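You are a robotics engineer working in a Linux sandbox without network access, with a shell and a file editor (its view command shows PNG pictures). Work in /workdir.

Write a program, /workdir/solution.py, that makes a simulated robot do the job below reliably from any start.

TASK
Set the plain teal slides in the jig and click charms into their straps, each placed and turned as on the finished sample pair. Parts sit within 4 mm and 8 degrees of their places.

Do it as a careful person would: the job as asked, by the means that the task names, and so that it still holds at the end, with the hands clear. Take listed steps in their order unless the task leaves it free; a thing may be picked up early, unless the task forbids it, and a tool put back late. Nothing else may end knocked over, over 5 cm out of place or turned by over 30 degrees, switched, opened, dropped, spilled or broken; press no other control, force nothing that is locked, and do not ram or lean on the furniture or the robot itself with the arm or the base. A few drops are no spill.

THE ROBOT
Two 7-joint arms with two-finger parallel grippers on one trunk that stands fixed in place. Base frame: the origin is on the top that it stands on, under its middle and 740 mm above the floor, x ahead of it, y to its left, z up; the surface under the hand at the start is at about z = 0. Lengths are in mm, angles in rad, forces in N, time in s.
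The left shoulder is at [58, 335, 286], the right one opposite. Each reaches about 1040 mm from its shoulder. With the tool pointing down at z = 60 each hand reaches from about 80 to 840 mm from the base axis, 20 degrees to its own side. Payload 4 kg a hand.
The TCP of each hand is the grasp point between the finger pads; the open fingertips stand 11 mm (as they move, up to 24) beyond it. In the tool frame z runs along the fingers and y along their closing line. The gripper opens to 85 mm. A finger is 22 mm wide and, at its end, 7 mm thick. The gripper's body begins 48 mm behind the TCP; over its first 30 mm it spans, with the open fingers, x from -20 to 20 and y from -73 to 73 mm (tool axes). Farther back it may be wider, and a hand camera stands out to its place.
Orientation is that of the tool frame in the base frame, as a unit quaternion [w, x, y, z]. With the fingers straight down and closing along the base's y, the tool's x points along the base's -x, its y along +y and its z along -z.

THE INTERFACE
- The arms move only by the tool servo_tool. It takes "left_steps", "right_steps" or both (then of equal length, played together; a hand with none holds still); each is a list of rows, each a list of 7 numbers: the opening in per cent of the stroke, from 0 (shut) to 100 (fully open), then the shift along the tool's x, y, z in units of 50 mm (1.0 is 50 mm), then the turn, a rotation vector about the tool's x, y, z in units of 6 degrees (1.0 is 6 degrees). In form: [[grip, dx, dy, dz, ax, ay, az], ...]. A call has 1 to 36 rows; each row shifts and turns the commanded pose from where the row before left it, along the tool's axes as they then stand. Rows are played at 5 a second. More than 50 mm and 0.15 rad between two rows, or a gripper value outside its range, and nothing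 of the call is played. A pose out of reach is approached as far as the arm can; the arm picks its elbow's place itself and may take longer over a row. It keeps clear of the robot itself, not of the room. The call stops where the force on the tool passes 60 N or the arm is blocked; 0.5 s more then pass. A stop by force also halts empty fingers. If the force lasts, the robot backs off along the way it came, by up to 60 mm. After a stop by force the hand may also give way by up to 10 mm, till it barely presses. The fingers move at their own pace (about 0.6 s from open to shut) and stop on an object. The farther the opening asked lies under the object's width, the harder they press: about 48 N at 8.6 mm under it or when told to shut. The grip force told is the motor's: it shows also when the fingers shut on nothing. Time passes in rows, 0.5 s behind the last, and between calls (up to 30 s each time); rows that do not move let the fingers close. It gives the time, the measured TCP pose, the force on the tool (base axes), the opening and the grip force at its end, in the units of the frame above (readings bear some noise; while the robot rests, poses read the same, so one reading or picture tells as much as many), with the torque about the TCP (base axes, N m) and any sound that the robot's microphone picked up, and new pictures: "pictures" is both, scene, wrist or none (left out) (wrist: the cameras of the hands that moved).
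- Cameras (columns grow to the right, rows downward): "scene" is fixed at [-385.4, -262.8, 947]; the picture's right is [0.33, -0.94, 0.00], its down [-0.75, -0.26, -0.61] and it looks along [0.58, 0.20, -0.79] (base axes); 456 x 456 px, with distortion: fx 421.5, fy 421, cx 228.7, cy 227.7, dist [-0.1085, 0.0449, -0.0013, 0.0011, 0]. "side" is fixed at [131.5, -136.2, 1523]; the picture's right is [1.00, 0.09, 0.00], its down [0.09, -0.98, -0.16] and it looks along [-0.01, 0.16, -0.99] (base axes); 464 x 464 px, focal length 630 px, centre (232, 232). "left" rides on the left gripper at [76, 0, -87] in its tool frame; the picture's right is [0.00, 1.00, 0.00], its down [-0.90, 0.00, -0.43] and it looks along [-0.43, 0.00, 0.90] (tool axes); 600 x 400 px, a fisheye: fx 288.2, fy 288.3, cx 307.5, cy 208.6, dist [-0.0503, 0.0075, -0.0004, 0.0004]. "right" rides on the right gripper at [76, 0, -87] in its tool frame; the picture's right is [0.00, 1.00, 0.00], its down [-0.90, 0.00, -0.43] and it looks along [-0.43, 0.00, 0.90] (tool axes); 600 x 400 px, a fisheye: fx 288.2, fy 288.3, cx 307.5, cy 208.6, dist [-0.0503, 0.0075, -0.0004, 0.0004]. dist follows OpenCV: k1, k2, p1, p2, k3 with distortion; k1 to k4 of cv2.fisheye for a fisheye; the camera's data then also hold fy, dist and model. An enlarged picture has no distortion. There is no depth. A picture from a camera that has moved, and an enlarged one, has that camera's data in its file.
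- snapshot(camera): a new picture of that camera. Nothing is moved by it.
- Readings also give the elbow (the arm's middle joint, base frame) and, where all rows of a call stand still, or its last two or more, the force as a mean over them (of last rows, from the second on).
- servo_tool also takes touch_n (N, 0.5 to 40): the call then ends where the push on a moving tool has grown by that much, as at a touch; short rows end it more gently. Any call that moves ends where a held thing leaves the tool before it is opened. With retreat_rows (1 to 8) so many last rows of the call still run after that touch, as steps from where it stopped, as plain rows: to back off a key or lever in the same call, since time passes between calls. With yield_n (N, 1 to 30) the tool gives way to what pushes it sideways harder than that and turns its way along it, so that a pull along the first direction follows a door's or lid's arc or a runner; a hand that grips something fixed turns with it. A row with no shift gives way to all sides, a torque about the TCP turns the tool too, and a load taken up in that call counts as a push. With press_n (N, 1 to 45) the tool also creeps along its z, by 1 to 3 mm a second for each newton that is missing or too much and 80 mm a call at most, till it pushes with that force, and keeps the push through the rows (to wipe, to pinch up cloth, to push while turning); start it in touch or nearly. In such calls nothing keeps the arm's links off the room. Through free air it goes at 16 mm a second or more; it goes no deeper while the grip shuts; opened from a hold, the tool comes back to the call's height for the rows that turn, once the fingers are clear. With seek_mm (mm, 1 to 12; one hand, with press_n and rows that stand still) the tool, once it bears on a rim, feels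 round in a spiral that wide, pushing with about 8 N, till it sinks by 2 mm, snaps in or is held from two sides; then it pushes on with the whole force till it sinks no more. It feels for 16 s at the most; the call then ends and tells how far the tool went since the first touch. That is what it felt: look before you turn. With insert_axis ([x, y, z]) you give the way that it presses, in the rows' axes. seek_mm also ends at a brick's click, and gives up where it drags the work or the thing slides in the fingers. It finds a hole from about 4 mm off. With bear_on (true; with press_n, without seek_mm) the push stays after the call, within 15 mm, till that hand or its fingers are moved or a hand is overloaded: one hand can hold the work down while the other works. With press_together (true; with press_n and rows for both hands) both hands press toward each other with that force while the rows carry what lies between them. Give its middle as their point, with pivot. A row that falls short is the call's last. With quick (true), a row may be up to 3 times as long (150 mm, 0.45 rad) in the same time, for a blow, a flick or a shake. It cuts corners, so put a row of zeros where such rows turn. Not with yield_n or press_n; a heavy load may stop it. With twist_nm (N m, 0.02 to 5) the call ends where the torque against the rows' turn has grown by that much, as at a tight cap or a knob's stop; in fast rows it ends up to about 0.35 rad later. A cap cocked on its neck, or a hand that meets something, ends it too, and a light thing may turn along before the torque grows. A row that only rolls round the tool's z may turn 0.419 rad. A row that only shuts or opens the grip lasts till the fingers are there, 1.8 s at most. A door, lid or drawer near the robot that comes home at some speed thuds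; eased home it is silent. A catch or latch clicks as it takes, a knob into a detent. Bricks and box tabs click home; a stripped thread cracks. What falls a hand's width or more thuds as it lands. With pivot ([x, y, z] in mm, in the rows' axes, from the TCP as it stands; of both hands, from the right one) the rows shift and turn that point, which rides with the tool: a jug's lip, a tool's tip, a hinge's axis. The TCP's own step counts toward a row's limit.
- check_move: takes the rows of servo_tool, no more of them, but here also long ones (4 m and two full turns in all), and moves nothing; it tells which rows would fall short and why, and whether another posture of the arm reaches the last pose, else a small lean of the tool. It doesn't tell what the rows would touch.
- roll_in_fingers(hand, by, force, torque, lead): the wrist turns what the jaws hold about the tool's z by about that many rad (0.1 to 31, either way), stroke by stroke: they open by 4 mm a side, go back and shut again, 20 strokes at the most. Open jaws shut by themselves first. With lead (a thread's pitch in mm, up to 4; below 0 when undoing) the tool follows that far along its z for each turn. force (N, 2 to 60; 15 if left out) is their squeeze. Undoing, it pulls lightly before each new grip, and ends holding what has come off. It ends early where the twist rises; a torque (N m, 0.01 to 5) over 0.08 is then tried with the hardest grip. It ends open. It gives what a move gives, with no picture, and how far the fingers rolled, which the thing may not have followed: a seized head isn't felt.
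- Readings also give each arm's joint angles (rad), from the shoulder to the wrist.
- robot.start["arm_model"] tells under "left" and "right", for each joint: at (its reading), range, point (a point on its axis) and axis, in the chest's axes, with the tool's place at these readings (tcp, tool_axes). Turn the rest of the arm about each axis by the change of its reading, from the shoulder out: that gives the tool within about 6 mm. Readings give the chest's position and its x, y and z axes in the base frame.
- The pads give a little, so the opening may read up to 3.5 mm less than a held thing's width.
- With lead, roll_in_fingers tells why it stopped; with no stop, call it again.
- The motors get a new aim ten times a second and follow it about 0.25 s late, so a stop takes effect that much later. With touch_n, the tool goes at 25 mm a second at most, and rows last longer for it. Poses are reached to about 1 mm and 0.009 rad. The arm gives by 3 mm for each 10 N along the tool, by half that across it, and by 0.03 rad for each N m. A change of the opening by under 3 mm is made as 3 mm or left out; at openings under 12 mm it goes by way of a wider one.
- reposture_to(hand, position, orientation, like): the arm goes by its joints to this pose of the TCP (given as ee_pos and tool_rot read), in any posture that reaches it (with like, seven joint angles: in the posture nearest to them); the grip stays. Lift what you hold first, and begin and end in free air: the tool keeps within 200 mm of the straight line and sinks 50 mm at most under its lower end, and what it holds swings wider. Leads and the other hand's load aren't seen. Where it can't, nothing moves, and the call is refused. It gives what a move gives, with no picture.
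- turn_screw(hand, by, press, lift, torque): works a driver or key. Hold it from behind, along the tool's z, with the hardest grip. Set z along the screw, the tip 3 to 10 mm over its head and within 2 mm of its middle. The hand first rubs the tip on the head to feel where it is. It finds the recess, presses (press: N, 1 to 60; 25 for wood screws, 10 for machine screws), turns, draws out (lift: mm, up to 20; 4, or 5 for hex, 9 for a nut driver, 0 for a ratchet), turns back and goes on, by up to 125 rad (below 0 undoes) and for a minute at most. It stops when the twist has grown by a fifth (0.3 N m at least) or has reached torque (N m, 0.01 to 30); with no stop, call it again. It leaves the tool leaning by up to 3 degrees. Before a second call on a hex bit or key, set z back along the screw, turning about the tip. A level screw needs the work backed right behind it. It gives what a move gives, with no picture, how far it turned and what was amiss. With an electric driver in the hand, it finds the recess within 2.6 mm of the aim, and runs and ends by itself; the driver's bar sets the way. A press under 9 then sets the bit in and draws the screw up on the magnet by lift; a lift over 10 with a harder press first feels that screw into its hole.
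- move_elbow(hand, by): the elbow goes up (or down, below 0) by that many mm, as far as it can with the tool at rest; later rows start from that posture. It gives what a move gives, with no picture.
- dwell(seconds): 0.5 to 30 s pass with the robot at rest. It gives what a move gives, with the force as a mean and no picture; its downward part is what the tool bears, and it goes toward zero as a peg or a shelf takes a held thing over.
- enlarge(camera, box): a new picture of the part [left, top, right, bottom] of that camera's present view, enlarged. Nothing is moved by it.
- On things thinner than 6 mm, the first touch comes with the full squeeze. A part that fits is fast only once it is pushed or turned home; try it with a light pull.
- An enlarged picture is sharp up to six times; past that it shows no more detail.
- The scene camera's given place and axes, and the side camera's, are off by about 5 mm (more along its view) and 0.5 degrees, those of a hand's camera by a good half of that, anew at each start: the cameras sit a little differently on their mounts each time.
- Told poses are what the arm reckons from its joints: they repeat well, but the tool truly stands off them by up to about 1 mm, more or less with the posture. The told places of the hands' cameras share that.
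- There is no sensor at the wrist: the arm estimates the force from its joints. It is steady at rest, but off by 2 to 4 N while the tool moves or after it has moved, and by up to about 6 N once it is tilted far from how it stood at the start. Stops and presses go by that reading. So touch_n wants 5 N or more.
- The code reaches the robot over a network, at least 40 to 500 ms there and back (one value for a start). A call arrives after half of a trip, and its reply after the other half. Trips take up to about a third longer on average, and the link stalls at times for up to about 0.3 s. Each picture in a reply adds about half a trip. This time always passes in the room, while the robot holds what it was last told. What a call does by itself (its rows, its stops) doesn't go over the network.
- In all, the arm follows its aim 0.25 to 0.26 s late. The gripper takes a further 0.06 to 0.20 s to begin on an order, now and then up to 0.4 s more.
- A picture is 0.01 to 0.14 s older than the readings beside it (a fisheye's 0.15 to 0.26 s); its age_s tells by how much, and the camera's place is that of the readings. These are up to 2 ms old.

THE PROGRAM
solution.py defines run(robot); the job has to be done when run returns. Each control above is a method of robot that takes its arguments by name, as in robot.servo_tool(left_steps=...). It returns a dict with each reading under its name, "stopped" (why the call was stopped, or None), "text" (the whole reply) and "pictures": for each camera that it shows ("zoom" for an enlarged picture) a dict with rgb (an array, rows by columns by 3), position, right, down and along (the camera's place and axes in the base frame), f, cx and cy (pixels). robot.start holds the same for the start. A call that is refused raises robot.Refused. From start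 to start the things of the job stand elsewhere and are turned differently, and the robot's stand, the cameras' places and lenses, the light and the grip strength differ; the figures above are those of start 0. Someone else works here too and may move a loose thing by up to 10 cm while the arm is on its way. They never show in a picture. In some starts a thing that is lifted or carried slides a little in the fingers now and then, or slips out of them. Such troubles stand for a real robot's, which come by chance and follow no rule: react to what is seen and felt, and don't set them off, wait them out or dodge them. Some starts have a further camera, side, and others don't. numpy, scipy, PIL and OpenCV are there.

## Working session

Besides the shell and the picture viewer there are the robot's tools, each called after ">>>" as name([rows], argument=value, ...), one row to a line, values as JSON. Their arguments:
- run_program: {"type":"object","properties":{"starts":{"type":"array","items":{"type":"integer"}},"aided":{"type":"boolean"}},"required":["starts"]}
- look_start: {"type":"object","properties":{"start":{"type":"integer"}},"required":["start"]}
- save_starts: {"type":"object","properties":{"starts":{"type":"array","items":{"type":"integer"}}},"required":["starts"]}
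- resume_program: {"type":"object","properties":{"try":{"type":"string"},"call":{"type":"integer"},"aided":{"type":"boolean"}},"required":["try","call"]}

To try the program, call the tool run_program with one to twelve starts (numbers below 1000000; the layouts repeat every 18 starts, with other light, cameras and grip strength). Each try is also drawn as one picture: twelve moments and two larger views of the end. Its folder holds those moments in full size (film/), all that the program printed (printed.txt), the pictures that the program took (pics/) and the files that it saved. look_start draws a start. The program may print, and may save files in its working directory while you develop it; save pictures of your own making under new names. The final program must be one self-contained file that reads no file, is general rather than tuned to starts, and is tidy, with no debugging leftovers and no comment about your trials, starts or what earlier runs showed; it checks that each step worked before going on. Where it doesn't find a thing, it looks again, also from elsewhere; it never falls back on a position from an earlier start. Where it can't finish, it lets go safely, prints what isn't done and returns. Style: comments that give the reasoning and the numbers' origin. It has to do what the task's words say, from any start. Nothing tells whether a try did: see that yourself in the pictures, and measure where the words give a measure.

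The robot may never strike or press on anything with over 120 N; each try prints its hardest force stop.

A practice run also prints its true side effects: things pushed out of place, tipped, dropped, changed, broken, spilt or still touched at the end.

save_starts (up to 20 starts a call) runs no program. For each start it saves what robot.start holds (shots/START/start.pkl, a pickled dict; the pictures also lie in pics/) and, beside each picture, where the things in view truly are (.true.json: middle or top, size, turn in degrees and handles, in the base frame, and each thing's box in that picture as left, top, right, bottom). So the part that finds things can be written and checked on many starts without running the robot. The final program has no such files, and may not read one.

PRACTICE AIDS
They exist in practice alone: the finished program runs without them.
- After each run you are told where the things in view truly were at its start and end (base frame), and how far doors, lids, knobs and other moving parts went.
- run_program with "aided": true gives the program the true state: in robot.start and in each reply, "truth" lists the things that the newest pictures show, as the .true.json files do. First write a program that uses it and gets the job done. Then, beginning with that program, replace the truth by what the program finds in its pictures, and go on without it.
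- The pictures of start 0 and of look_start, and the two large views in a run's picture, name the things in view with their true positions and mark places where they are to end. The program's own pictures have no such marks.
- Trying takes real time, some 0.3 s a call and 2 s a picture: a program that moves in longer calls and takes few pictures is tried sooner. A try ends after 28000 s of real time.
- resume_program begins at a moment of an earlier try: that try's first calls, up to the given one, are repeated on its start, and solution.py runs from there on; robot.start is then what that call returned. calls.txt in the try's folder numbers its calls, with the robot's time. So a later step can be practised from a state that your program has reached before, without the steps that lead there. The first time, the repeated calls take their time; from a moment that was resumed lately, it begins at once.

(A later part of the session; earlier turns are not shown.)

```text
 581  1229     truth plain teal right-foot slide [263.0, -57.0, 39.0] -91.0 0
 581  1229 take right slide left -0.12 lean 0.0 width 70
 587  1244 refit right slide [ 0.1 -1.  -1.1] [ 0.5 -0.3  0.1] 0.9 460 [0 0]
 591  1254 shut 1.17 67.3 41.0
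 598  1264 inspect left [259.6 -56.4  37. ] 135
 598  1264 refit right slide [ 0.9 -1.7 -0. ] [-0.  -0.  -0.4] 0.86 469 [0 0]
 598  1264 refit Jig [ 1.  -2.2 -0. ] [-0.  -0.  -0.2] 0.88 419 [0 0]
 598  1264 misfit right slide [0.1 0.5 0. ] -0.15 abs [260.5 -58.2   9. ] [261.4  -5.6  -0. ]
 598  1264     truth plain teal right-foot slide [261.0, -57.0, 39.0] -90.0 0
 601  1268 inspect left [259.7  49.   37. ] 135
 601  1268 refit left slide [ 1.4 -1.4 -0. ] [-0.  -0.   0.2] 0.88 469 [0 0]
 601  1268 refit Jig [-0.5 -0.3 -0. ] [ 0.   0.  -0.1] 0.89 389 [0 0]
 601  1268 misfit left slide [0.8 0.6 0. ] -0.23 abs [261.2  47.6   9. ] [260.9  -6.   -0. ]
 601  1268     truth plain teal left-foot slide [261.0, 48.0, 39.0] -90.0 0
 607  1275 check heart [ 0.2  1.  -0.3] 0.0 0.99
 607  1275 check flower [ 0.   1.1 -0.3] 0.2 0.97
 607  1275 check star [ 0.1  0.7 -0.1] 0.1 0.98
 607  1275 check fish [ 0.1  0.7 -0.2] -0.9 0.95
 613  1284 check heart [-0.   0.2 -0.7] -0.1 0.93
 613  1284 check flower [-0.   0.2 -0.4] -0.0 0.94
 613  1284 check star [ 0.1  0.7 -0.4] 0.7 0.96
 613  1284 check fish [ 0.   0.6 -0.8] 0.2 0.9
Both slides are finished.
 615  1290 real 2549 cpu 233

start 36: the program ran to its end; ended at 806 s after 495 calls; force stops 0; side effects: none; picture: runs/031_start36/film.png
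truly, at the start (base frame, mm): plain teal left-foot slide middle [387.0, 458.0, 30.0], turned 146.0 degrees; plain teal right-foot slide middle [234.0, 222.0, 30.0], turned -100.0 degrees; star charm middle [66.0, -211.0, 9.0], turned -134.0 degrees; heart charm middle [291.0, -288.0, 8.0], turned -41.0 degrees; fish charm middle [163.0, -286.0, 7.0], turned -37.0 degrees; flower charm middle [457.0, -95.0, 9.0], turned 46.0 degrees; flower charm middle [351.0, -90.0, 9.0], turned -42.0 degrees; star charm middle [247.0, -239.0, 9.0], turned -37.0 degrees; heart charm middle [155.0, -52.0, 11.0], turned -153.0 degrees; fish charm middle [190.0, -90.0, 7.0], turned -72.0 degrees; cloud charm middle [415.0, -186.0, 15.0], turned -150.0 degrees; sample sign middle [584.0, -175.0, 46.0], turned -90.0 degrees; leaf charm middle [365.0, -135.0, 15.0], turned -75.0 degrees; charm rack middle [315.0, -160.0, 7.0], turned -90.0 degrees; sandal strap middle [485.0, -520.0, 35.0], turned -95.0 degrees; left-foot massage sole middle [315.0, -445.0, 15.0], turned -92.0 degrees
truly, at the end (base frame, mm): plain teal left-foot slide middle [310.0, 96.0, 39.0], turned -90.0 degrees; plain teal right-foot slide middle [310.0, -7.0, 39.0], turned -90.0 degrees; star charm middle [361.0, -22.0, 70.0], turned -90.0 degrees; heart charm middle [360.0, 81.0, 70.0], turned -90.0 degrees; fish charm middle [325.0, 111.0, 70.0], turned -91.0 degrees; flower charm middle [324.0, 82.0, 70.0], turned 90.0 degrees; flower charm middle [360.0, 8.0, 70.0], turned -90.0 degrees; star charm middle [361.0, 112.0, 70.0], turned -18.0 degrees; heart charm middle [324.0, 7.0, 70.0], turned -89.0 degrees; fish charm middle [324.0, -22.0, 70.0], turned -91.0 degrees
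3  0. ]
 423   696 plan: handover to right slide
 423   696 take fish charm right 0.44 lean 1.0 width 6.0
 427   710 refit fish charm [-0.4  1.3 -0.5] [-2.  -2.1 -0.3] 0.94 84 [0 0]
 430   715 shut 0.44 5.9 38.4
 433   720 take fish charm left 1.92 lean 45.0 width 14.2
 437   728 refit fish charm [0.1 0.5 0.3] [ 0.3  0.2 -2.1] 0.97 149 [0 0]
 440   732 shut 0.66 14.1 40.2
 447   742 refit fish charm [ 0.  -0.3 -0.4] [0.4 0.4 0. ] 0.84 116 [0 0]
 448   742 refit right slide [ 0.3 -0.5 -0. ] [ 0.  0. -0.] 1.0 26 [0 0]
 450   746 insert short 0.9 [-1.7 -0.4 -0.3] [0. 0. 0.]
 453   749 refit fish charm [-0.  -0.7 -0.4] [-0.6  0.1 -0.5] 0.95 149 [0 0]
 453   749 offset 1.0 0.8
 458   756   > servo_tool None ['heard: snap']
 458   756 press 20 [-0.6 -0.5 -1.9] [-4.   3.6 18.8] 1
 463   761 inspect left [310.2  -8.3  37. ] 135
 463   761 refit right slide [-0.2 -0.8 -0. ] [-0. -0.  0.] 0.92 468 [0 0]
 463   761 refit Jig [-1.  -0.8 -0. ] [-0.  -0.  -0.4] 0.71 355 [ 1.4 -2.4]
 463   761 misfit right slide [ 0.5 -2.3  0. ] -0.19 abs [310.  -9.   9.] [310.6  46.2  -0. ]
 463   761     truth plain teal right-foot slide [310.0, -9.0, 39.0] -90.0 0
 463   761 take right slide left -0.07 lean 0.0 width 70
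 467   770 refit right slide [ 1.4 -0.6 -1.5] [-0.  -0.2  0.3] 0.94 382 [0 0]
 471   778 shut 0.62 67.1 38.0
 478   786 inspect left [309.5  -6.8  37. ] 135
 478   786 refit right slide [-0.4 -0.1 -0. ] [0.  0.  0.6] 0.95 470 [0 0]
 478   786 refit Jig [-0.5 -0.6 -0. ] [ 0.  -0.   0.3] 0.86 348 [0 0]
 478   786 misfit right slide [-0.1  0.5  0. ] 0.37 abs [309.2  -6.8   9. ] [310.1  45.6  -0. ]
 478   786     truth plain teal right-foot slide [310.0, -7.0, 39.0] -90.0 0
 481   789 inspect left [309.5  96.3  37. ] 135
 481   789 refit left slide [-0.1  0.5 -0. ] [-0.  -0.   0.4] 0.9 470 [0 0]
 481   789 refit Jig [-0.5 -0.3 -0. ] [ 0.  -0.  -0.1] 0.86 360 [0 0]
 481   789 misfit left slide [ 0.4 -1.5  0. ] 0.12 abs [309.4  96.7   9. ] [309.7  45.3  -0. ]
 481   789     truth plain teal left-foot slide [310.0, 96.0, 39.0] -90.0 0
 487   796 check heart [ 0.6  0.5 -1.2] 0.5 0.98
 487   796 check flower [ 0.4  0.5 -1.2] -0.2 0.92
 487   796 check star [ 0.5  0.3 -1. ] -0.0 0.97
 487   796 check fish [ 0.4  0.5 -1.2] 0.2 0.9
 493   801 check heart [ 0.8 -0.2 -0.7] 1.1 0.87
 493   801 check flower [ 0.6 -0.1 -0.7] -0.6 0.95
 493   801 check star [ 0.6  0.4 -0.7] -0.1 0.97
 493   801 check fish [ 0.6  0.3 -0.8] -0.9 0.89
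Both slides are finished.
 495   806 real 1763 cpu 169

start 38: the program ran to its end; ended at 806 s after 428 calls; force stops 0; side effects: none; picture: runs/031_start38/film.png
truly, at the start (base frame, mm): plain teal left-foot slide middle [217.0, 525.0, 30.0], turned -46.0 degrees; plain teal right-foot slide middle [259.0, 328.0, 30.0], turned -107.0 degrees; star charm middle [151.0, 130.0, 9.0], turned 128.0 degrees; heart charm middle [269.0, 15.0, 9.0], turned -1.0 degrees; fish charm middle [378.0, 7.0, 11.0], turned -12.0 degrees; flower charm middle [429.0, 8.0, 9.0], turned 124.0 degrees; flower charm middle [84.0, -42.0, 9.0], turned -9.0 degrees; star charm middle [339.0, -211.0, 9.0], turned -50.0 degrees; heart charm middle [189.0, -139.0, 11.0], turned 3.0 degrees; fish charm middle [359.0, -149.0, 7.0], turned 145.0 degrees; leaf charm middle [365.0, -35.0, 15.0], turned -75.0 degrees; cloud charm middle [415.0, -86.0, 15.0], turned -150.0 degrees; charm rack middle [315.0, -60.0, 7.0], turned -90.0 degrees; sample sign middle [584.0, -75.0, 46.0], turned -90.0 degrees; finished right-foot sample middle [575.0, 92.0, 38.0], turned -90.0 degrees; finished left-foot sample middle [575.0, 198.0, 38.0], turned -90.0 degrees
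truly, at the end (base frame, mm): plain teal left-foot slide middle [310.0, 200.0, 39.0], turned -90.0 degrees; plain teal right-foot slide middle [309.0, 93.0, 39.0], turned -90.0 degrees; star charm middle [359.0, 215.0, 70.0], turned 125.0 degrees; heart charm middle [323.0, 108.0, 70.0], turned -90.0 degrees; fish charm middle [324.0, 215.0, 70.0], turned -91.0 degrees; flower charm middle [359.0, 108.0, 70.0], turned 90.0 degrees; flower charm middle [324.0, 185.0, 70.0], turned 29.0 degrees; star charm middle [360.0, 79.0, 70.0], turned -18.0 degrees; heart charm middle [359.0, 185.0, 70.0], turned -89.0 degrees; fish charm middle [324.0, 78.0, 70.0], turned -90.0 degrees
h charm [ 0.7 -0.7  0.1] [ 0.7  1.3 -0.2] 0.97 150 [0 0]
 341   654 shut 0.38 13.7 35.8
 355   684 refit fish charm [0.5 0.  0. ] [-1.4 -0.2 -2. ] 0.97 110 [0 0]
 356   684 refit right slide [ 1.1 -0.6 -0. ] [0. 0. 0.] 1.0 26 [0 0]
 358   688 insert short 0.45 [-0.9  0.5  0.7] [0. 0. 0.]
 361   692 refit fish charm [-0.2  0.9  0.1] [ 1.4 -0.2 -0.3] 0.98 150 [0 0]
 361   692 offset 1.6 1.5
 366   700   > servo_tool None ['heard: snap']
 366   700 press 20 [ 0.3  1.  -2.5] [-2.6 -3.6 19. ] 1
 367   702 ===== the fish charm on the left slide
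 367   702 plan: handover to left slide
 367   702 take fish charm left 0.74 lean 2.0 width 6.0
 373   715 refit fish charm [-0.  -0.1 -0.4] [-0.3 -0.6 -0.3] 0.95 147 [0 0]
 376   720 shut 1.19 6.1 33.9
 380   728 take fish charm right 1.89 lean 68.0 width 14.2
 384   737 refit fish charm [ 0.8 -0.7 -0.3] [2.1 1.6 0.9] 0.96 158 [0 0]
 387   743 shut 1.11 13.7 35.5
 395   761 refit fish charm [-0.   0.2 -0.4] [-1.  -0.6 -1.9] 0.95 110 [0 0]
 396   761 refit left slide [ 0.6  0.8 -0. ] [-0.  0.  0.] 1.0 26 [0 0]
 398   766 insert short 0.74 [-1.4  0.3  2.5] [0. 0. 0.]
 401   769 refit fish charm [-0.3  0.3 -0.1] [ 0.3 -0.2 -0.7] 0.99 150 [0 0]
 401   769 offset 1.2 0.8
 406   777   > servo_tool None ['heard: snap']
 406   777 press 20 [ 0.2  0.4 -2.1] [-4.1 -5.7 20.2] 1
 411   784 inspect right [308.2  92.2  37. ] 135
 411   784 refit right slide [-0.1  0.9 -0. ] [0.  0.  0.3] 0.88 468 [0 0]
 411   784 refit Jig [ 1.6 -0.5 -0. ] [ 0.  -0.  -0.2] 0.9 341 [0 0]
 411   784 misfit right slide [-0.9  1.2  0. ] 0.28 abs [308.2  93.1   9. ] [310.  144.9  -0. ]
 411   784     truth plain teal right-foot slide [309.0, 93.0, 39.0] -90.0 0
 414   787 inspect right [308.8 199.2  37. ] 135
 414   787 refit left slide [-0.   1.1 -0. ] [-0.  -0.   0.2] 0.9 469 [0 0]
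 414   787 refit Jig [ 0.   0.1 -0. ] [ 0. -0. -0.] 0.85 377 [0 0]
 414   787 misfit left slide [-0.5  2.3  0. ] 0.02 abs [308.8 200.3   9. ] [310. 145.  -0.]
 414   787     truth plain teal left-foot slide [310.0, 200.0, 39.0] -90.0 0
 420   793 check heart [ 0.1 -0.3 -0.2] 0.1 0.89
 420   793 check flower [ 0.  -0.2 -0. ] -0.6 0.89
 420   793 check star [ 0.  -0.7 -0.1] -0.4 0.77
 420   793 check fish [ 0.2 -0.7 -0.1] -1.3 0.91
 426   800 check heart [ 0.  -0.1 -0.6] 0.1 0.97
 426   800 check flower [ 0.2 -0.2 -0.5] -0.4 0.96
 426   800 check star [ 0.   0.2 -0.7] -0.3 1.0
 426   800 check fish [-0.   0.2 -0.7] 0.1 0.99
Both slides are finished.
 428   806 real 1759 cpu 168

start 39: the program ran to its end; ended at 1305 s after 694 calls; force stops 0; side effects: none; picture: runs/031_start39/film.png
truly, at the start (base frame, mm): plain teal left-foot slide middle [345.0, 476.0, 30.0], turned -168.0 degrees; plain teal right-foot slide middle [325.0, 211.0, 30.0], turned 82.0 degrees; star charm middle [139.0, -255.0, 9.0], turned 39.0 degrees; heart charm middle [141.0, 4.0, 8.0], turned -39.0 degrees; fish charm middle [268.0, -88.0, 7.0], turned 31.0 degrees; flower charm middle [462.0, -244.0, 9.0], turned 136.0 degrees; flower charm middle [243.0, -253.0, 9.0], turned -118.0 degrees; star charm middle [412.0, -92.0, 10.0], turned -1.0 degrees; heart charm middle [475.0, -121.0, 11.0], turned 50.0 degrees; fish charm middle [87.0, -207.0, 7.0], turned 126.0 degrees; sandal strap middle [485.0, -520.0, 35.0], turned -95.0 degrees; sample sign middle [584.0, -175.0, 46.0], turned -90.0 degrees; cloud charm middle [415.0, -186.0, 15.0], turned -150.0 degrees; left-foot massage sole middle [315.0, -445.0, 15.0], turned -92.0 degrees; leaf charm middle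 [365.0, -135.0, 15.0], turned -75.0 degrees; large red knob middle [372.0, -561.0, 12.0], turned -90.0 degrees
truly, at the end (base frame, mm): plain teal left-foot slide middle [312.0, 98.0, 39.0], turned -90.0 degrees; plain teal right-foot slide middle [310.0, -8.0, 39.0], turned -90.0 degrees; star charm middle [362.0, 114.0, 70.0], turned -18.0 degrees; heart charm middle [361.0, 84.0, 70.0], turned -88.0 degrees; fish charm middle [324.0, -23.0, 70.0], turned -90.0 degrees; flower charm middle [326.0, 84.0, 70.0], turned 150.0 degrees; flower charm middle [361.0, 6.0, 70.0], turned -90.0 degrees; star charm middle [361.0, -25.0, 70.0], turned -162.0 degrees; heart charm middle [324.0, 6.0, 70.0], turned -90.0 degrees; fish charm middle [326.0, 113.0, 70.0], turned -92.0 degrees
  0.3 -0.5] [-0.7  2.2 -9.2] 0.93 121 [0 0]
 613  1176 refit right slide [-0.4  0.6 -0. ] [ 0. -0.  0.] 1.0 26 [0 0]
 615  1180 insert short 5.81 [-1.   0.6 -0.1] [0. 0. 0.]
 618  1184 insert short 8.02 [-1.6 -0.2 -1.1] [-0.1 -2.4  0. ]
 621  1189 insert short 7.91 [ 0.8  0.7 -1.3] [0.1 2.4 0. ]
 624  1192 insert short 7.62 [-0.1 -0.6 -0.3] [ 2.1 -1.2  0. ]
 627  1197 insert short 7.92 [-1.2 -0.5 -0.3] [-2.1  1.2  0. ]
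 630  1201 insert short 7.91 [-0.9 -0.4 -0.2] [2.1 1.2 0. ]
 633  1205 insert short 7.77 [-0.4 -0.7 -0.3] [-2.1 -1.2  0. ]
Setback: the fish charm missed its hole.
 644  1223 inspect left [469.9 270.1   0. ] 170
 650  1230 charm fish [472. 270.  10.] 0.72 [470.  270.6   7.9] [-0. -0.  1.]
 650  1230 plan: direct to right slide
 650  1230 take fish charm left 1.78 lean 1.0 width 14.2
 654  1244 refit fish charm [-0.1  0.2 -0.1] [-0.   0.4  0.1] 0.97 150 [0 0]
 657  1250 shut 0.61 13.7 35.6
 661  1256 refit fish charm [-1.4 -0.3 -0.1] [-0.2  0.8 -4.4] 0.9 120 [0 0]
 662  1256 refit right slide [ 0.1 -0.8 -0. ] [ 0.  0. -0.] 1.0 26 [0 0]
 664  1260 insert short 1.25 [0.2 0.7 2.8] [0. 0. 0.]
 667  1264 refit fish charm [0.8 0.5 0.3] [ 1.5 -0.2  0.6] 0.97 157 [0 0]
 667  1264 offset 1.8 1.6
 672  1274   > servo_tool None ['heard: snap']
 672  1274 press 20 [ 0.2 -0.  -1.9] [-3.6  4.4 20.2] 1
 677  1280 inspect left [307.3  -9.5  37. ] 135
 677  1280 refit right slide [ 1.3  1.  -0. ] [-0.  -0.  -0.1] 0.82 468 [0 0]
 677  1280 refit Jig [ 0.2  0.7 -0. ] [-0.   0.  -0.1] 0.83 383 [0 0]
 677  1280 misfit right slide [-0.4 -0.8  0. ] -0.25 abs [308.6  -8.5   9. ] [309.8  45.2  -0. ]
 677  1280     truth plain teal right-foot slide [310.0, -8.0, 39.0] -90.0 0
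 680  1284 inspect left [310.8  99.   37. ] 135
 680  1284 refit left slide [-0.7 -1.1 -0. ] [-0.   0.   0.4] 0.94 469 [0 0]
 680  1284 refit Jig [-0.1 -0.9 -0. ] [-0. -0. -0.] 0.88 376 [0 0]
 680  1284 misfit left slide [1.1 0.5 0. ] 0.29 abs [310.1  97.9   9. ] [309.7  44.4  -0. ]
 680  1284     truth plain teal left-foot slide [312.0, 98.0, 39.0] -90.0 0
 686  1290 check heart [-0.3  0.4  0.7] 2.0 0.98
 686  1290 check flower [-0.3  0.4  0.5] -0.2 0.98
 686  1290 check star [-0.4 -0.1  0.8] -0.3 0.98
 686  1290 check fish [-0.2 -0.1  0.6] -2.0 0.96
 692  1299 check heart [ 0.  -0.1  1.7] 0.4 0.98
 692  1299 check flower [-0.4 -0.3  1.7] 0.4 1.0
 692  1299 check star [-0.4  0.4  1.8] 0.1 0.97
 692  1299 check fish [-0.   0.5  1.6] 0.5 0.94
Both slides are finished.
 694  1305 real 2642 cpu 245

start 40: the program ran to its end; ended at 881 s after 498 calls; force stops 0; side effects: none; picture: runs/031_start40/film.png
truly, at the start (base frame, mm): plain teal left-foot slide middle [461.0, 411.0, 30.0], turned -121.0 degrees; plain teal right-foot slide middle [342.0, 249.0, 30.0], turned -87.0 degrees; star charm middle [37.0, -163.0, 9.0], turned -153.0 degrees; heart charm middle [479.0, -201.0, 8.0], turned 158.0 degrees; fish charm middle [444.0, -31.0, 7.0], turned 164.0 degrees; flower charm middle [333.0, -301.0, 9.0], turned -40.0 degrees; flower charm middle [512.0, -118.0, 9.0], turned -178.0 degrees; star charm middle [462.0, -112.0, 9.0], turned 152.0 degrees; heart charm middle [183.0, 204.0, 11.0], turned 80.0 degrees; fish charm middle [395.0, -290.0, 7.0], turned 178.0 degrees; cloud charm middle [415.0, -186.0, 15.0], turned -150.0 degrees; leaf charm middle [365.0, -135.0, 15.0], turned -75.0 degrees; sample sign middle [584.0, -175.0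, 46.0], turned -90.0 degrees; charm rack middle [315.0, -160.0, 7.0], turned -90.0 degrees; finished right-foot sample middle [575.0, -8.0, 38.0], turned -90.0 degrees; finished left-foot sample middle [575.0, 98.0, 38.0], turned -90.0 degrees
truly, at the end (base frame, mm): plain teal left-foot slide middle [310.0, 98.0, 39.0], turned -90.0 degrees; plain teal right-foot slide middle [311.0, -8.0, 39.0], turned -89.0 degrees; star charm middle [361.0, 113.0, 70.0], turned -90.0 degrees; heart charm middle [360.0, 83.0, 70.0], turned -89.0 degrees; fish charm middle [325.0, -22.0, 70.0], turned -90.0 degrees; flower charm middle [361.0, 7.0, 70.0], turned -30.0 degrees; flower charm middle [324.0, 83.0, 70.0], turned -150.0 degrees; star charm middle [361.0, -23.0, 70.0], turned -162.0 degrees; heart charm middle [324.0, 7.0, 70.0], turned -90.0 degrees; fish charm middle [324.0, 113.0, 70.0], turned -90.0 degrees
754 take fish charm left 0.95 lean 0.0 width 6.0
 425   769 refit fish charm [-0.2  0.3  0.1] [-1.3  1.2  0.6] 0.8 94 [ 1.4 -2.4]
 428   775 shut 0.49 5.9 39.3
 432   783 take fish charm right 1.87 lean 45.0 width 14.2
 437   793 refit fish charm [ 0.2 -0.9  0.1] [0.5 0.1 0.3] 0.98 151 [0 0]
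 440   799 shut 0.67 13.6 41.1
 448   811 refit fish charm [ 1.2 -0.1 -0.2] [-0.2 -0.1 -2.4] 0.96 111 [0 0]
 449   811 refit right slide [-0.5 -0.9  0. ] [ 0.  -0.  -0.1] 1.0 19 [0 0]
 451   816 insert short 1.99 [-0.9  0.3  1.1] [0. 0. 0.]
 454   819 refit fish charm [-0.1  0.8  0.3] [ 1.6 -0.3 -0.3] 0.98 159 [0 0]
 454   819 offset 1.7 1.6
 459   826 press 20 [ 0.6  1.1 -1.1] [-2.5 -2.5 19.9] 0
 460   828   > servo_tool None ['heard: snap']
 460   828 press 28 [ 0.3  0.9 -2.2] [-4.5 -5.2 27.7] 1
 465   834 inspect right [310.2  -8.1  37. ] 135
 465   834 refit right slide [-0.2  1.  -0. ] [-0.   0.   0.2] 0.91 468 [0 0]
 465   834 refit Jig [-1.5  1.2 -0. ] [ 0.  -0.  -0.1] 0.89 340 [0 0]
 465   834 misfit right slide [0.6 0.1 0. ] 0.59 abs [310.  -7.   9.] [310.2  45.9  -0. ]
 465   834     truth plain teal right-foot slide [311.0, -8.0, 39.0] -89.0 0
 468   837 inspect right [313.2  99.9  37. ] 135
 468   837 refit left slide [-0.7 -0.1 -0. ] [-0.  -0.  -0.3] 0.91 469 [0 0]
 468   837 refit Jig [ 0.1 -0.3  0. ] [ 0. -0. -0.] 0.9 379 [0 0]
 468   837 misfit left slide [2.9 1.2 0. ] -0.39 abs [312.5  99.8   9. ] [310.3  45.6  -0. ]
 468   837     truth plain teal left-foot slide [313.0, 99.0, 39.0] -90.0 0
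 468   837 take left slide right -0.07 lean 0.0 width 70
 473   846 refit left slide [ 2.4 -0.3 -1.9] [-0.1 -0.5 -0. ] 0.94 381 [0 0]
 477   854 shut 0.97 67.2 40.7
 484   863 inspect right [309.6  98.6  37. ] 135
 484   863 refit left slide [-0.5 -0.3  0. ] [-0.   0.   0.1] 0.91 470 [0 0]
 484   863 refit Jig [-0.7 -0.1 -0. ] [ 0.  0. -0.] 0.94 362 [0 0]
 484   863 misfit left slide [ 0.1 -0.2  0. ] 0.08 abs [309.   98.3   9. ] [309.7  45.5  -0. ]
 484   863     truth plain teal left-foot slide [310.0, 98.0, 39.0] -90.0 0
 490   869 check heart [ 0.9  0.2 -0.9] 0.4 0.93
 490   869 check flower [ 0.6  0.4 -0.7] 0.3 0.96
 490   869 check star [ 0.9 -0.  -0.9] 0.2 0.98
 490   869 check fish [ 0.6 -0.1 -0.5] -0.6 0.98
 496   875 check heart [-0.2  0.  -1.4] -0.1 0.94
 496   875 check flower [-0.   0.1 -1.6] -0.3 0.89
 496   875 check star [ 0.1  0.  -1.8] -0.3 0.99
 496   875 check fish [-0.3  0.1 -1.7] -0.8 0.95
Both slides are finished.
 498   880 real 1855 cpu 186

start 41: the program ran to its end; ended at 843 s after 479 calls; force stops 0; side effects: none; picture: runs/031_start41/film.png
truly, at the start (base frame, mm): plain teal left-foot slide middle [362.0, 287.0, 30.0], turned 1.0 degrees; plain teal right-foot slide middle [174.0, 70.0, 30.0], turned -92.0 degrees; star charm middle [398.0, -208.0, 8.0], turned -125.0 degrees; heart charm middle [220.0, -429.0, 8.0], turned -47.0 degrees; fish charm middle [307.0, -396.0, 7.0], turned 176.0 degrees; flower charm middle [201.0, -245.0, 11.0], turned 179.0 degrees; flower charm middle [106.0, -214.0, 9.0], turned -80.0 degrees; star charm middle [330.0, -462.0, 9.0], turned -97.0 degrees; heart charm middle [114.0, -135.0, 11.0], turned -177.0 degrees; fish charm middle [443.0, -316.0, 7.0], turned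 -15.0 degrees; sandal strap middle [435.0, -670.0, 35.0], turned -95.0 degrees; large red knob middle [322.0, -711.0, 12.0], turned -90.0 degrees; left-foot massage sole middle [265.0, -595.0, 15.0], turned -92.0 degrees; finished left-foot sample middle [525.0, -52.0, 38.0], turned -90.0 degrees; small white knob middle [274.0, -711.0, 11.0], turned -90.0 degrees; finished right-foot sample middle [525.0, -158.0, 38.0], turned -90.0 degrees
truly, at the end (base frame, mm): plain teal left-foot slide middle [260.0, -52.0, 39.0], turned -90.0 degrees; plain teal right-foot slide middle [261.0, -159.0, 39.0], turned -90.0 degrees; star charm middle [309.0, -38.0, 70.0], turned 126.0 degrees; heart charm middle [275.0, -145.0, 70.0], turned -89.0 degrees; fish charm middle [275.0, -174.0, 70.0], turned -90.0 degrees; flower charm middle [274.0, -67.0, 70.0], turned -90.0 degrees; flower charm middle [311.0, -144.0, 70.0], turned -30.0 degrees; star charm middle [312.0, -173.0, 70.0], turned -17.0 degrees; heart charm middle [309.0, -67.0, 70.0], turned -89.0 degrees; fish charm middle [274.0, -37.0, 70.0], turned -92.0 degrees
 717 plan: handover to left slide
 403   717 take fish charm right 0.89 lean 1.0 width 6.0
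 409   729 refit fish charm [ 0.3 -1.5  0.5] [ 1.6 -0.4  0.1] 0.88 94 [0 0]
 412   734 shut 0.74 5.5 35.1
 415   742 take fish charm left 1.97 lean 45.0 width 14.2
 419   751 refit fish charm [-1.2  0.6 -1.5] [1.7 1.7 1.9] 0.96 150 [0 0]
 422   757 shut 1.16 13.6 36.8
 430   774 refit fish charm [-1.6  0.6 -0.1] [-0.7  0.2 -3.5] 0.8 100 [0 0]
 431   774 refit left slide [ 1.2  0.5 -0. ] [-0.  0. -0.] 1.0 26 [0 0]
 433   778 insert short 1.26 [0.6 0.5 4. ] [0. 0. 0.]
 436   781 refit fish charm [ 0.3 -0.3 -0.2] [ 0.1 -0.2 -0.9] 0.99 148 [0 0]
 436   781 offset 1.1 0.9
 441   788   > servo_tool None ['heard: snap']
 441   788 press 20 [-0.5  0.4 -2.6] [-2.1  5.4 20.8] 1
 446   794 inspect left [ 260.2 -159.1   37. ] 135
 446   794 refit right slide [ 0.1  0.6 -0. ] [ 0.   0.  -0.3] 0.94 469 [0 0]
 446   794 refit Jig [-0.5  0.2 -0. ] [ 0.  -0.   0.1] 0.8 392 [ 1.4 -2.4]
 446   794 misfit right slide [ 0.7 -1.6  0. ] 0.08 abs [ 260.2 -158.5    9. ] [ 260.3 -103.9   -0. ]
 446   794     truth plain teal right-foot slide [261.0, -159.0, 39.0] -90.0 0
 450   801 inspect left [260.1 -49.4  37. ] 135
 450   801 refit left slide [ 0.3  0.2 -0. ] [ 0.  -0.  -0.1] 0.95 470 [0 0]
 450   801 refit Jig [-0.2 -0.9 -0. ] [ 0. -0.  0.] 0.83 383 [0 0]
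 450   801 misfit left slide [1.1 2.6 0. ] -0.01 abs [260.4 -49.2   9. ] [ 260.1 -104.8   -0. ]
 450   801     truth plain teal left-foot slide [261.0, -50.0, 39.0] -90.0 0
 450   801 take left slide left -0.07 lean 0.0 width 70
 454   807 refit left slide [ 0.6 -0.5 -2.1] [ 0.  -0.1 -0.1] 0.95 383 [0 0]
 458   815 shut 0.72 67.2 36.8
 465   824 inspect left [259.3 -51.8  37. ] 135
 465   824 refit left slide [-0.4  0.1 -0. ] [ 0.  -0.  -0.4] 0.9 470 [0 0]
 465   824 refit Jig [-0.6 -0.1 -0. ] [ 0.  -0.  -0.1] 0.73 366 [ 1.4 -2.4]
 465   824 misfit left slide [0.1 0.2 0. ] -0.3 abs [258.9 -51.7   9. ] [ 259.5 -104.9   -0. ]
 465   824     truth plain teal left-foot slide [260.0, -52.0, 39.0] -90.0 0
 471   832 check heart [ 0.4  0.1 -2.3] 2.0 0.78
 471   832 check flower [ 0.2  0.1 -2.3] -0.1 0.78
 471   832 check star [ 0.3  0.1 -2.5] 1.0 0.89
 471   832 check fish [ 0.   0.1 -2.4] 0.3 0.81
 477   837 check heart [ 0.3 -0.9 -1.5] 0.8 0.98
 477   837 check flower [ 0.4 -0.8 -1.5] 0.5 0.9
 477   837 check star [ 0.5 -0.6 -1.5] 0.5 0.94
 477   837 check fish [ 0.3 -0.5 -1.6] -0.3 0.94
Both slides are finished.
 479   843 real 1871 cpu 172

start 42: the program ran to its end; ended at 1138 s after 572 calls; force stops 0; side effects: none; picture: runs/031_start42/film.png
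truly, at the start (base frame, mm): plain teal left-foot slide middle [370.0, 361.0, 30.0], turned 88.0 degrees; plain teal right-foot slide middle [225.0, 197.0, 30.0], turned -69.0 degrees; star charm middle [260.0, -346.0, 9.0], turned -104.0 degrees; heart charm middle [164.0, -142.0, 11.0], turned 14.0 degrees; fish charm middle [23.0, -104.0, 7.0], turned 101.0 degrees; flower charm middle [188.0, -306.0, 9.0], turned 62.0 degrees; flower charm middle [395.0, -128.0, 9.0], turned -168.0 degrees; star charm middle [442.0, -154.0, 9.0], turned -18.0 degrees; heart charm middle [91.0, -250.0, 11.0], turned -97.0 degrees; fish charm middle [438.0, -201.0, 7.0], turned -83.0 degrees; sandal strap middle [435.0, -570.0, 35.0], turned -95.0 degrees; finished left-foot sample middle [525.0, 48.0, 38.0], turned -90.0 degrees; finished right-foot sample middle [525.0, -58.0, 38.0], turned -90.0 degrees; sample sign middle [534.0, -225.0, 46.0], turned -90.0 degrees; left-foot massage sole middle [265.0, -495.0, 15.0], turned -92.0 degrees; large red knob middle [322.0, -611.0, 12.0], turned -90.0 degrees
truly, at the end (base frame, mm): plain teal left-foot slide middle [259.0, 47.0, 39.0], turned -91.0 degrees; plain teal right-foot slide middle [260.0, -59.0, 39.0], turned -90.0 degrees; star charm middle [311.0, 61.0, 70.0], turned -91.0 degrees; heart charm middle [273.0, -45.0, 70.0], turned -90.0 degrees; fish charm middle [274.0, 62.0, 70.0], turned -90.0 degrees; flower charm middle [274.0, 32.0, 70.0], turned 90.0 degrees; flower charm middle [310.0, -45.0, 70.0], turned -149.0 degrees; star charm middle [310.0, -74.0, 70.0], turned -18.0 degrees; heart charm middle [309.0, 32.0, 70.0], turned -90.0 degrees; fish charm middle [274.0, -74.0, 70.0], turned -91.0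 degrees
m [-1.  -0.  -0.6] [ 0.9 -0.6 -1.9] 0.97 148 [0 0]
 486   992 shut 0.33 14.1 41.5
 494  1006 refit fish charm [1.1 0.4 0.1] [-0.1  0.6 -1.9] 0.88 98 [0 0]
 495  1006 refit right slide [ 1.3 -1.  -0. ] [0. 0. 0.] 1.0 26 [0 0]
 497  1011 insert short 1.1 [-1.  -0.6  3.2] [0. 0. 0.]
 500  1014 refit fish charm [ 0.3 -0.7 -0.3] [-0.3  0.  -0.9] 0.96 148 [0 0]
 500  1014 offset 1.2 0.9
 505  1022   > servo_tool None ['heard: snap']
 505  1022 press 20 [ 0.3 -0.2 -1.9] [-2.5  5.5 20.4] 1
 506  1024 ===== the fish charm on the left slide
 506  1024 plan: handover to left slide
 506  1024 take fish charm left 0.41 lean 15.0 width 6.0
 511  1033 refit fish charm [-0.4 -0.6 -0.8] [-0.4 -0.3 -0.2] 0.92 97 [0 0]
 514  1039 shut 0.51 6.1 40.5
 519  1053 take fish charm right 1.86 lean 45.0 width 14.2
 527  1070 refit fish charm [0.7 0.8 1.1] [-0.5 -4.7  4.3] 0.97 159 [0 0]
 530  1076 shut 0.29 14.1 42.0
 537  1088 refit fish charm [ 0.6  0.4 -0.6] [-0.2 -0.4 -2.3] 0.96 107 [0 0]
 538  1088 refit left slide [-0.  -2.1  0. ] [ 0.  -0.  -0.1] 1.0 17 [0 0]
 540  1093 insert short 1.39 [-1.2  2.   1.1] [0. 0. 0.]
 543  1097 refit fish charm [0.3 0.1 0.1] [ 0.2 -0.3 -0.3] 0.98 152 [0 0]
 543  1097 offset 1.4 0.5
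 548  1105   > servo_tool None ['heard: snap']
 548  1105 press 20 [ 0.2  0.3 -2.5] [-3.  -2.1 18.8] 1
 554  1114 inspect right [259.3 -58.5  37. ] 135
 554  1114 refit right slide [-0.1 -1.8 -0. ] [-0.  -0.   0.1] 0.94 470 [0 0]
 554  1114 refit Jig [-0.7  0.4 -0. ] [-0. -0. -0.] 1.0 333 [0 0]
 554  1114 misfit right slide [-0.  -2.2  0. ] 0.25 abs [259.3 -60.3   9. ] [260.3  -5.1  -0. ]
 554  1114     truth plain teal right-foot slide [260.0, -59.0, 39.0] -90.0 0
 558  1119 inspect right [258.5  46.   37. ] 135
 558  1119 refit left slide [ 0.4  0.4 -0. ] [-0.  -0.  -0.2] 0.9 470 [0 0]
 558  1119 refit Jig [-0.2 -0.6 -0. ] [ 0.  -0.   0.1] 0.93 384 [0 0]
 558  1119 misfit left slide [-0.4 -0.9  0. ] -0.53 abs [258.9  46.4   9. ] [260.   -5.6  -0. ]
 558  1119     truth plain teal left-foot slide [259.0, 47.0, 39.0] -91.0 0
 564  1125 check heart [ 0.3 -0.2 -0.2] -0.1 0.92
 564  1125 check flower [ 0.2 -0.2 -0.1] 0.2 0.97
 564  1125 check star [ 0.2 -0.5 -0.1] 0.0 0.95
 564  1125 check fish [ 0.2 -0.5 -0.1] -0.1 0.96
 570  1132 check heart [-0.   0.2  0.1] -0.6 0.96
 570  1132 check flower [-0.1  0.1  0.2] 0.1 0.97
 570  1132 check star [-0.1  0.6  0.2] -0.1 0.99
 570  1132 check fish [-0.1  0.4 -0. ] -0.9 0.92
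Both slides are finished.
 572  1138 real 2277 cpu 235

start 44: the program ran to its end; ended at 870 s after 493 calls; force stops 0; side effects: none; picture: runs/031_start44/film.png
truly, at the start (base frame, mm): plain teal left-foot slide middle [422.0, 450.0, 30.0], turned -60.0 degrees; plain teal right-foot slide middle [272.0, 283.0, 30.0], turned -85.0 degrees; star charm middle [263.0, -92.0, 9.0], turned -144.0 degrees; heart charm middle [135.0, -24.0, 8.0], turned 95.0 degrees; fish charm middle [102.0, -85.0, 7.0], turned 104.0 degrees; flower charm middle [135.0, -234.0, 9.0], turned -103.0 degrees; flower charm middle [107.0, 15.0, 9.0], turned 93.0 degrees; star charm middle [509.0, -184.0, 9.0], turned 7.0 degrees; heart charm middle [373.0, -282.0, 11.0], turned 34.0 degrees; fish charm middle [477.0, -103.0, 7.0], turned -41.0 degrees; cloud charm middle [415.0, -186.0, 15.0], turned -150.0 degrees; leaf charm middle [365.0, -135.0, 15.0], turned -75.0 degrees; sample sign middle [584.0, -175.0, 46.0], turned -90.0 degrees; charm rack middle [315.0, -160.0, 7.0], turned -90.0 degrees; finished left-foot sample middle [575.0, 98.0, 38.0], turned -90.0 degrees; finished right-foot sample middle [575.0, -8.0, 38.0], turned -90.0 degrees
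truly, at the end (base frame, mm): plain teal left-foot slide middle [310.0, 99.0, 39.0], turned -90.0 degrees; plain teal right-foot slide middle [309.0, -7.0, 39.0], turned -90.0 degrees; star charm middle [359.0, -23.0, 70.0], turned 126.0 degrees; heart charm middle [359.0, 84.0, 70.0], turned -90.0 degrees; fish charm middle [324.0, 114.0, 70.0], turned -91.0 degrees; flower charm middle [360.0, 7.0, 70.0], turned -30.0 degrees; flower charm middle [324.0, 84.0, 70.0], turned 89.0 degrees; star charm middle [359.0, 114.0, 70.0], turned 54.0 degrees; heart charm middle [323.0, 7.0, 70.0], turned -90.0 degrees; fish charm middle [324.0, -22.0, 70.0], turned -89.0 degrees
 fish charm left 0.91 lean 0.0 width 6.0
 420   751 refit fish charm [-0.9  0.3 -0.2] [-0.1 -0.9  0.7] 0.97 178 [0 0]
 423   756 shut 0.46 6.0 36.1
 427   766 take fish charm right 1.96 lean 45.0 width 14.2
 432   776 refit fish charm [ 2.  -1.8 -0.2] [-0.2  0.2 -0.2] 0.97 159 [1.4 2.4]
 435   782 shut 1.01 13.9 38.1
 444   804 refit fish charm [ 1.5  0.8 -0.4] [-0.5  0.2 -4.1] 0.85 123 [0 0]
 445   804 refit right slide [ 1.3 -2.4  0. ] [ 0.  0. -0.] 1.0 14 [0 0]
 447   808 insert short 1.05 [-2.1  0.5  2.2] [0. 0. 0.]
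 450   811 refit fish charm [-0.1  1.   0.2] [ 1.6 -0.   0. ] 0.99 150 [0 0]
 450   811 offset 1.7 1.6
 455   818 press 20 [ 0.4  1.  -1.4] [-4.  -3.7 18.9] 0
 456   820   > servo_tool None ['heard: snap']
 456   820 press 28 [ 0.1  0.9 -2.6] [-6.3 -5.1 28.4] 1
 461   826 inspect right [312.   -8.9  37. ] 135
 461   826 refit right slide [-0.5  1.3 -0. ] [-0.  -0.  -0.4] 0.92 468 [0 0]
 461   826 refit Jig [ 0.6 -0.  -0. ] [ 0.  -0.  -0.6] 0.91 328 [0 0]
 461   826 misfit right slide [1.7 0.3 0. ] 1.13 abs [311.5  -7.6   9. ] [311.1  45.1  -0. ]
 461   826     truth plain teal right-foot slide [311.0, -7.0, 39.0] -89.0 0
 461   826 take right slide right -0.08 lean 0.0 width 70
 465   832 refit right slide [ 0.  -0.9  0.1] [ 0.5 -0.2  0. ] 0.93 460 [0 0]
 469   841 shut 0.63 66.7 38.2
 476   849 inspect right [309.8  -7.9  37. ] 135
 476   849 refit right slide [-0.2  0.  -0. ] [ 0.  -0.   0.3] 0.89 470 [0 0]
 476   849 refit Jig [ 0.4  0.3 -0. ] [-0.  -0.  -0.1] 0.98 364 [0 0]
 476   849 misfit right slide [-0.6 -0.3  0. ] 0.36 abs [309.6  -7.9   9. ] [311.6  45.4  -0. ]
 476   849     truth plain teal right-foot slide [309.0, -7.0, 39.0] -90.0 0
 479   852 inspect right [310.7  97.6  37. ] 135
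 479   852 refit left slide [-0.7  0.2  0. ] [ 0.  -0.  -0.3] 0.86 468 [0 0]
 479   852 refit Jig [-0.5 -1.7  0. ] [ 0.  -0.   0.1] 0.85 344 [0 0]
 479   852 misfit left slide [-0.8  1.1  0. ] -0.67 abs [310.   97.8   9. ] [311.1  43.7  -0. ]
 479   852     truth plain teal left-foot slide [310.0, 99.0, 39.0] -90.0 0
 485   858 check heart [-0.2  0.4  1.3] 1.6 0.62
 485   858 check flower [0.3 1.  0.7] -0.2 0.65
 485   858 check star [0.4 0.6 1.5] 0.2 0.71
 485   858 check fish [0.  0.7 0.5] -0.5 0.67
 491   864 check heart [ 0.2 -0.6  0.9] 0.2 0.98
 491   864 check flower [ 0.1 -0.7  0.8] -0.5 0.95
 491   864 check star [ 0.1 -0.2  0.5] -0.2 0.99
 491   864 check fish [ 0.1 -0.2  0.6] 0.2 0.99
Both slides are finished.
 493   870 real 1883 cpu 173

start 46: the program ran to its end; ended at 1014 s after 491 calls; force stops 0; side effects: none; picture: runs/031_start46/film.png
truly, at the start (base frame, mm): plain teal left-foot slide middle [421.0, 312.0, 30.0], turned 8.0 degrees; plain teal right-foot slide middle [223.0, 161.0, 30.0], turned 128.0 degrees; star charm middle [81.0, -26.0, 9.0], turned 60.0 degrees; heart charm middle [504.0, -246.0, 8.0], turned -82.0 degrees; fish charm middle [175.0, -168.0, 7.0], turned 104.0 degrees; flower charm middle [142.0, -218.0, 9.0], turned -23.0 degrees; flower charm middle [67.0, -124.0, 9.0], turned -87.0 degrees; star charm middle [346.0, -191.0, 11.0], turned -27.0 degrees; heart charm middle [413.0, -355.0, 11.0], turned 10.0 degrees; fish charm middle [119.0, -275.0, 7.0], turned 160.0 degrees; cloud charm middle [415.0, -286.0, 15.0], turned -150.0 degrees; sample sign middle [584.0, -275.0, 46.0], turned -90.0 degrees; sandal strap middle [485.0, -620.0, 35.0], turned -95.0 degrees; leaf charm middle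 [365.0, -235.0, 15.0], turned -75.0 degrees; left-foot massage sole middle [315.0, -545.0, 15.0], turned -92.0 degrees; charm rack middle [315.0, -260.0, 7.0], turned -90.0 degrees
truly, at the end (base frame, mm): plain teal left-foot slide middle [311.0, -3.0, 39.0], turned -89.0 degrees; plain teal right-foot slide middle [311.0, -107.0, 39.0], turned -89.0 degrees; star charm middle [361.0, -121.0, 70.0], turned 127.0 degrees; heart charm middle [361.0, -17.0, 70.0], turned -89.0 degrees; fish charm middle [325.0, -121.0, 70.0], turned -90.0 degrees; flower charm middle [325.0, -17.0, 70.0], turned -30.0 degrees; flower charm middle [361.0, -91.0, 70.0], turned -29.0 degrees; star charm middle [360.0, 12.0, 70.0], turned 127.0 degrees; heart charm middle [324.0, -92.0, 70.0], turned -89.0 degrees; fish charm middle [325.0, 12.0, 70.0], turned -89.0 degrees
ffset 1.9 1.7
 403   836 press 20 [ 0.5  0.3 -1.5] [-3.  -3.6 20. ] 0
 404   838   > servo_tool None ['heard: snap']
 404   838 press 28 [ 0.2 -0.2 -2.6] [-4.3 -5.1 27.8] 1
 405   840 ===== the fish charm on the left slide
 405   840 plan: relocate
 405   840 take fish charm left 0.61 lean 20.0 width 24.9
 411   858 refit fish charm [-0.5  0.6 -0.3] [-0.2 -0.1 -0.3] 0.99 163 [0 0]
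 414   865 shut 0.65 24.4 36.4
 424   886 inspect left [140.6 150.7   0. ] 170
 430   893 charm fish [142. 148.  10.] 0.96 [139.2 151.2   7.7] [ 0.9 -0.3 -0. ]
 430   893 plan: handover to left slide
 430   893 take fish charm right 0.89 lean 0.0 width 6.0
 437   912 refit fish charm [ 0.5 -0.5  0.1] [ 1.3 -0.7 -0. ] 0.85 93 [0 0]
 440   919 shut 0.62 6.0 34.4
 443   930 take fish charm left 1.95 lean 45.0 width 14.2
 447   937 refit fish charm [-0.2  1.8 -1.3] [ 0.2 -0.4  1.5] 0.99 149 [0 0]
 450   944 shut 0.73 13.7 35.8
 458   960 refit fish charm [-0.6  0.4 -0.4] [-1.4  1.6 -2.4] 0.91 119 [0 0]
 459   960 refit left slide [-1.1 -1.6 -0. ] [ 0. -0. -0.] 1.0 22 [0 0]
 461   965 insert short 1.3 [ 0.  -0.9  4. ] [0. 0. 0.]
 464   969 refit fish charm [ 0.4 -0.   0.3] [ 0.2 -0.2  0.2] 0.99 149 [0 0]
 464   969 offset 1.6 0.3
 469   978   > servo_tool None ['heard: snap']
 469   978 press 20 [ 0.6  0.2 -2.1] [-2.4  2.5 21.5] 1
 474   987 inspect left [ 308.5 -107.2   37. ] 135
 474   987 refit right slide [ 0.7  1.7 -0. ] [-0.  -0.   0.4] 0.89 469 [0 0]
 474   987 refit Jig [-1.   1.3 -0. ] [-0. -0. -0.] 0.95 351 [0 0]
 474   987 misfit right slide [0.6 0.9 0. ] 1.16 abs [ 309.2 -105.6    9. ] [309.4 -53.4  -0. ]
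 474   987     truth plain teal right-foot slide [311.0, -107.0, 39.0] -89.0 0
 477   992 inspect left [309.3  -2.8  37. ] 135
 477   992 refit left slide [ 0.1  0.9 -0. ] [-0.  -0.   0.1] 0.88 469 [0 0]
 477   992 refit Jig [-0.1 -0.6  0. ] [ 0.   0.  -0.1] 0.91 351 [0 0]
 477   992 misfit left slide [ 1.  -0.9  0. ] 0.87 abs [309.4  -1.8   9. ] [309.2 -54.   -0. ]
 477   992     truth plain teal left-foot slide [311.0, -3.0, 39.0] -89.0 0
 483   999 check heart [0.3 0.2 0.8] 0.2 0.99
 483   999 check flower [0.2 0.2 0.7] -1.3 0.95
 483   999 check star [ 0.2 -0.4  0.9] -0.2 0.98
 483   999 check fish [ 0.5 -0.3  0.8] 0.0 0.96
 489  1007 check heart [ 0.7 -0.5  1.3] -0.1 0.93
 489  1007 check flower [ 0.5 -0.6  1.3] -0.3 0.94
 489  1007 check star [0.5 0.1 1.3] -0.6 0.98
 489  1007 check fish [0.7 0.1 1.3] -1.0 0.93
Both slides are finished.
 491  1014 real 2012 cpu 158

start 48: the program ran to its end; ended at 1090 s after 568 calls; force stops 0; side effects: none; picture: runs/031_start48/film.png
truly, at the start (base frame, mm): plain teal left-foot slide middle [296.0, 173.0, 30.0], turned -90.0 degrees; plain teal right-foot slide middle [284.0, 38.0, 30.0], turned 83.0 degrees; star charm middle [78.0, -191.0, 9.0], turned -73.0 degrees; heart charm middle [15.0, -250.0, 8.0], turned 178.0 degrees; fish charm middle [121.0, -122.0, 7.0], turned 2.0 degrees; flower charm middle [235.0, -288.0, 9.0], turned 121.0 degrees; flower charm middle [438.0, -352.0, 9.0], turned 111.0 degrees; star charm middle [54.0, -438.0, 9.0], turned 158.0 degrees; heart charm middle [228.0, -479.0, 11.0], turned 68.0 degrees; fish charm middle [453.0, -478.0, 7.0], turned 79.0 degrees; finished left-foot sample middle [525.0, -102.0, 38.0], turned -90.0 degrees; finished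 right-foot sample middle [525.0, -208.0, 38.0], turned -90.0 degrees; cloud charm middle [365.0, -386.0, 15.0], turned -150.0 degrees; sandal strap middle [435.0, -720.0, 35.0], turned -95.0 degrees; left-foot massage sole middle [265.0, -645.0, 15.0], turned -92.0 degrees; sample sign middle [534.0, -375.0, 46.0], turned -90.0 degrees
truly, at the end (base frame, mm): plain teal left-foot slide middle [260.0, -102.0, 39.0], turned -89.0 degrees; plain teal right-foot slide middle [260.0, -210.0, 39.0], turned -90.0 degrees; star charm middle [311.0, -86.0, 70.0], turned -18.0 degrees; heart charm middle [274.0, -195.0, 70.0], turned -90.0 degrees; fish charm middle [274.0, -225.0, 70.0], turned -91.0 degrees; flower charm middle [275.0, -116.0, 70.0], turned 150.0 degrees; flower charm middle [310.0, -195.0, 70.0], turned 150.0 degrees; star charm middle [311.0, -224.0, 70.0], turned -18.0 degrees; heart charm middle [310.0, -116.0, 70.0], turned -89.0 degrees; fish charm middle [275.0, -87.0, 70.0], turned -91.0 degrees
1. ] 0.98 150 [0 0]
 477   947 offset 1.3 1.1
 482   956   > servo_tool None ['heard: snap']
 482   956 press 20 [ 0.4 -0.8 -2.3] [-0.4  6.4 18.5] 1
 483   958 ===== the fish charm on the right slide
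 483   958 plan: relocate
 483   958 take fish charm left 1.68 lean 0.0 width 24.8
 487   964 refit fish charm [-0.2  0.1  0. ] [-0.9 -0.1 -0.2] 0.93 163 [0 0]
 490   970 shut 0.41 24.4 45.7
 501   986 inspect left [290.7  60.6   0. ] 170
 507   993 charm fish [288.  60.  10.] 0.93 [290.4  59.7   7.1] [-1.   0.1  0. ]
 507   993 plan: handover to right slide
 507   993 take fish charm right 0.89 lean 1.0 width 6.0
 514  1009 refit fish charm [1.2 0.7 0.3] [ 0.7 -1.3 -0.3] 0.96 160 [0 0]
 517  1015 shut 0.75 6.0 43.9
 521  1022 take fish charm left 1.93 lean 45.0 width 14.2
 525  1028 refit fish charm [-0.8  0.9 -0.1] [ 0.8 -0.3  1. ] 0.99 149 [0 0]
 528  1034 shut 0.64 14.0 46.3
 535  1047 refit fish charm [ 0.3 -0.1 -0.3] [ 0.5  1.1 -2.1] 0.82 100 [0 0]
 536  1047 refit right slide [-0.7  0.4 -0. ] [-0. -0. -0.] 1.0 26 [0 0]
 538  1051 insert short 1.15 [0.4 1.4 0.9] [0. 0. 0.]
 541  1054 refit fish charm [ 0.2 -0.3  0.1] [-0.1 -0.1 -1. ] 0.96 149 [0 0]
 541  1054 offset 1.3 1.0
 546  1062   > servo_tool None ['heard: snap']
 546  1062 press 20 [-0.3 -0.1 -1.9] [-1.8  7.1 19.9] 1
 551  1068 inspect left [ 259.3 -209.4   37. ] 135
 551  1068 refit right slide [-0.2 -0.5 -0. ] [ 0.  -0.  -0.4] 0.9 470 [0 0]
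 551  1068 refit Jig [-0.2  0.6 -0. ] [-0.  0. -0.] 0.85 381 [0 0]
 551  1068 misfit right slide [-0.  -2.2  0. ] 0.09 abs [ 259.1 -209.9    9. ] [ 259.9 -154.7   -0. ]
 551  1068     truth plain teal right-foot slide [260.0, -210.0, 39.0] -90.0 0
 554  1071 inspect left [ 259.7 -101.7   37. ] 135
 554  1071 refit left slide [ 1.1 -0.9 -0. ] [ 0.  -0.   0.9] 0.92 470 [0 0]
 554  1071 refit Jig [ 1.2 -1.6 -0. ] [ 0.  -0.   0.1] 0.93 361 [0 0]
 554  1071 misfit left slide [0.6 0.7 0. ] 0.82 abs [ 260.9 -102.6    9. ] [ 261.1 -156.3   -0. ]
 554  1071     truth plain teal left-foot slide [260.0, -102.0, 39.0] -89.0 0
 560  1076 check heart [-0.7  0.4  1.2] -0.6 0.81
 560  1076 check flower [-0.2  0.3  0.8] -0.9 0.76
 560  1076 check star [-0.1 -0.2  0.5] -0.6 0.78
 560  1076 check fish [-0.1 -0.1  0.6] -1.8 0.82
 566  1084 check heart [ 0.8 -1.7  1.3] -0.6 0.58
 566  1084 check flower [ 0.8 -1.6  0.9] -0.1 0.66
 566  1084 check star [ 1.  -1.2  0.7] 0.3 0.69
 566  1084 check fish [ 0.3 -0.8  2.2] -0.3 0.69
Both slides are finished.
 568  1090 real 2294 cpu 270
```

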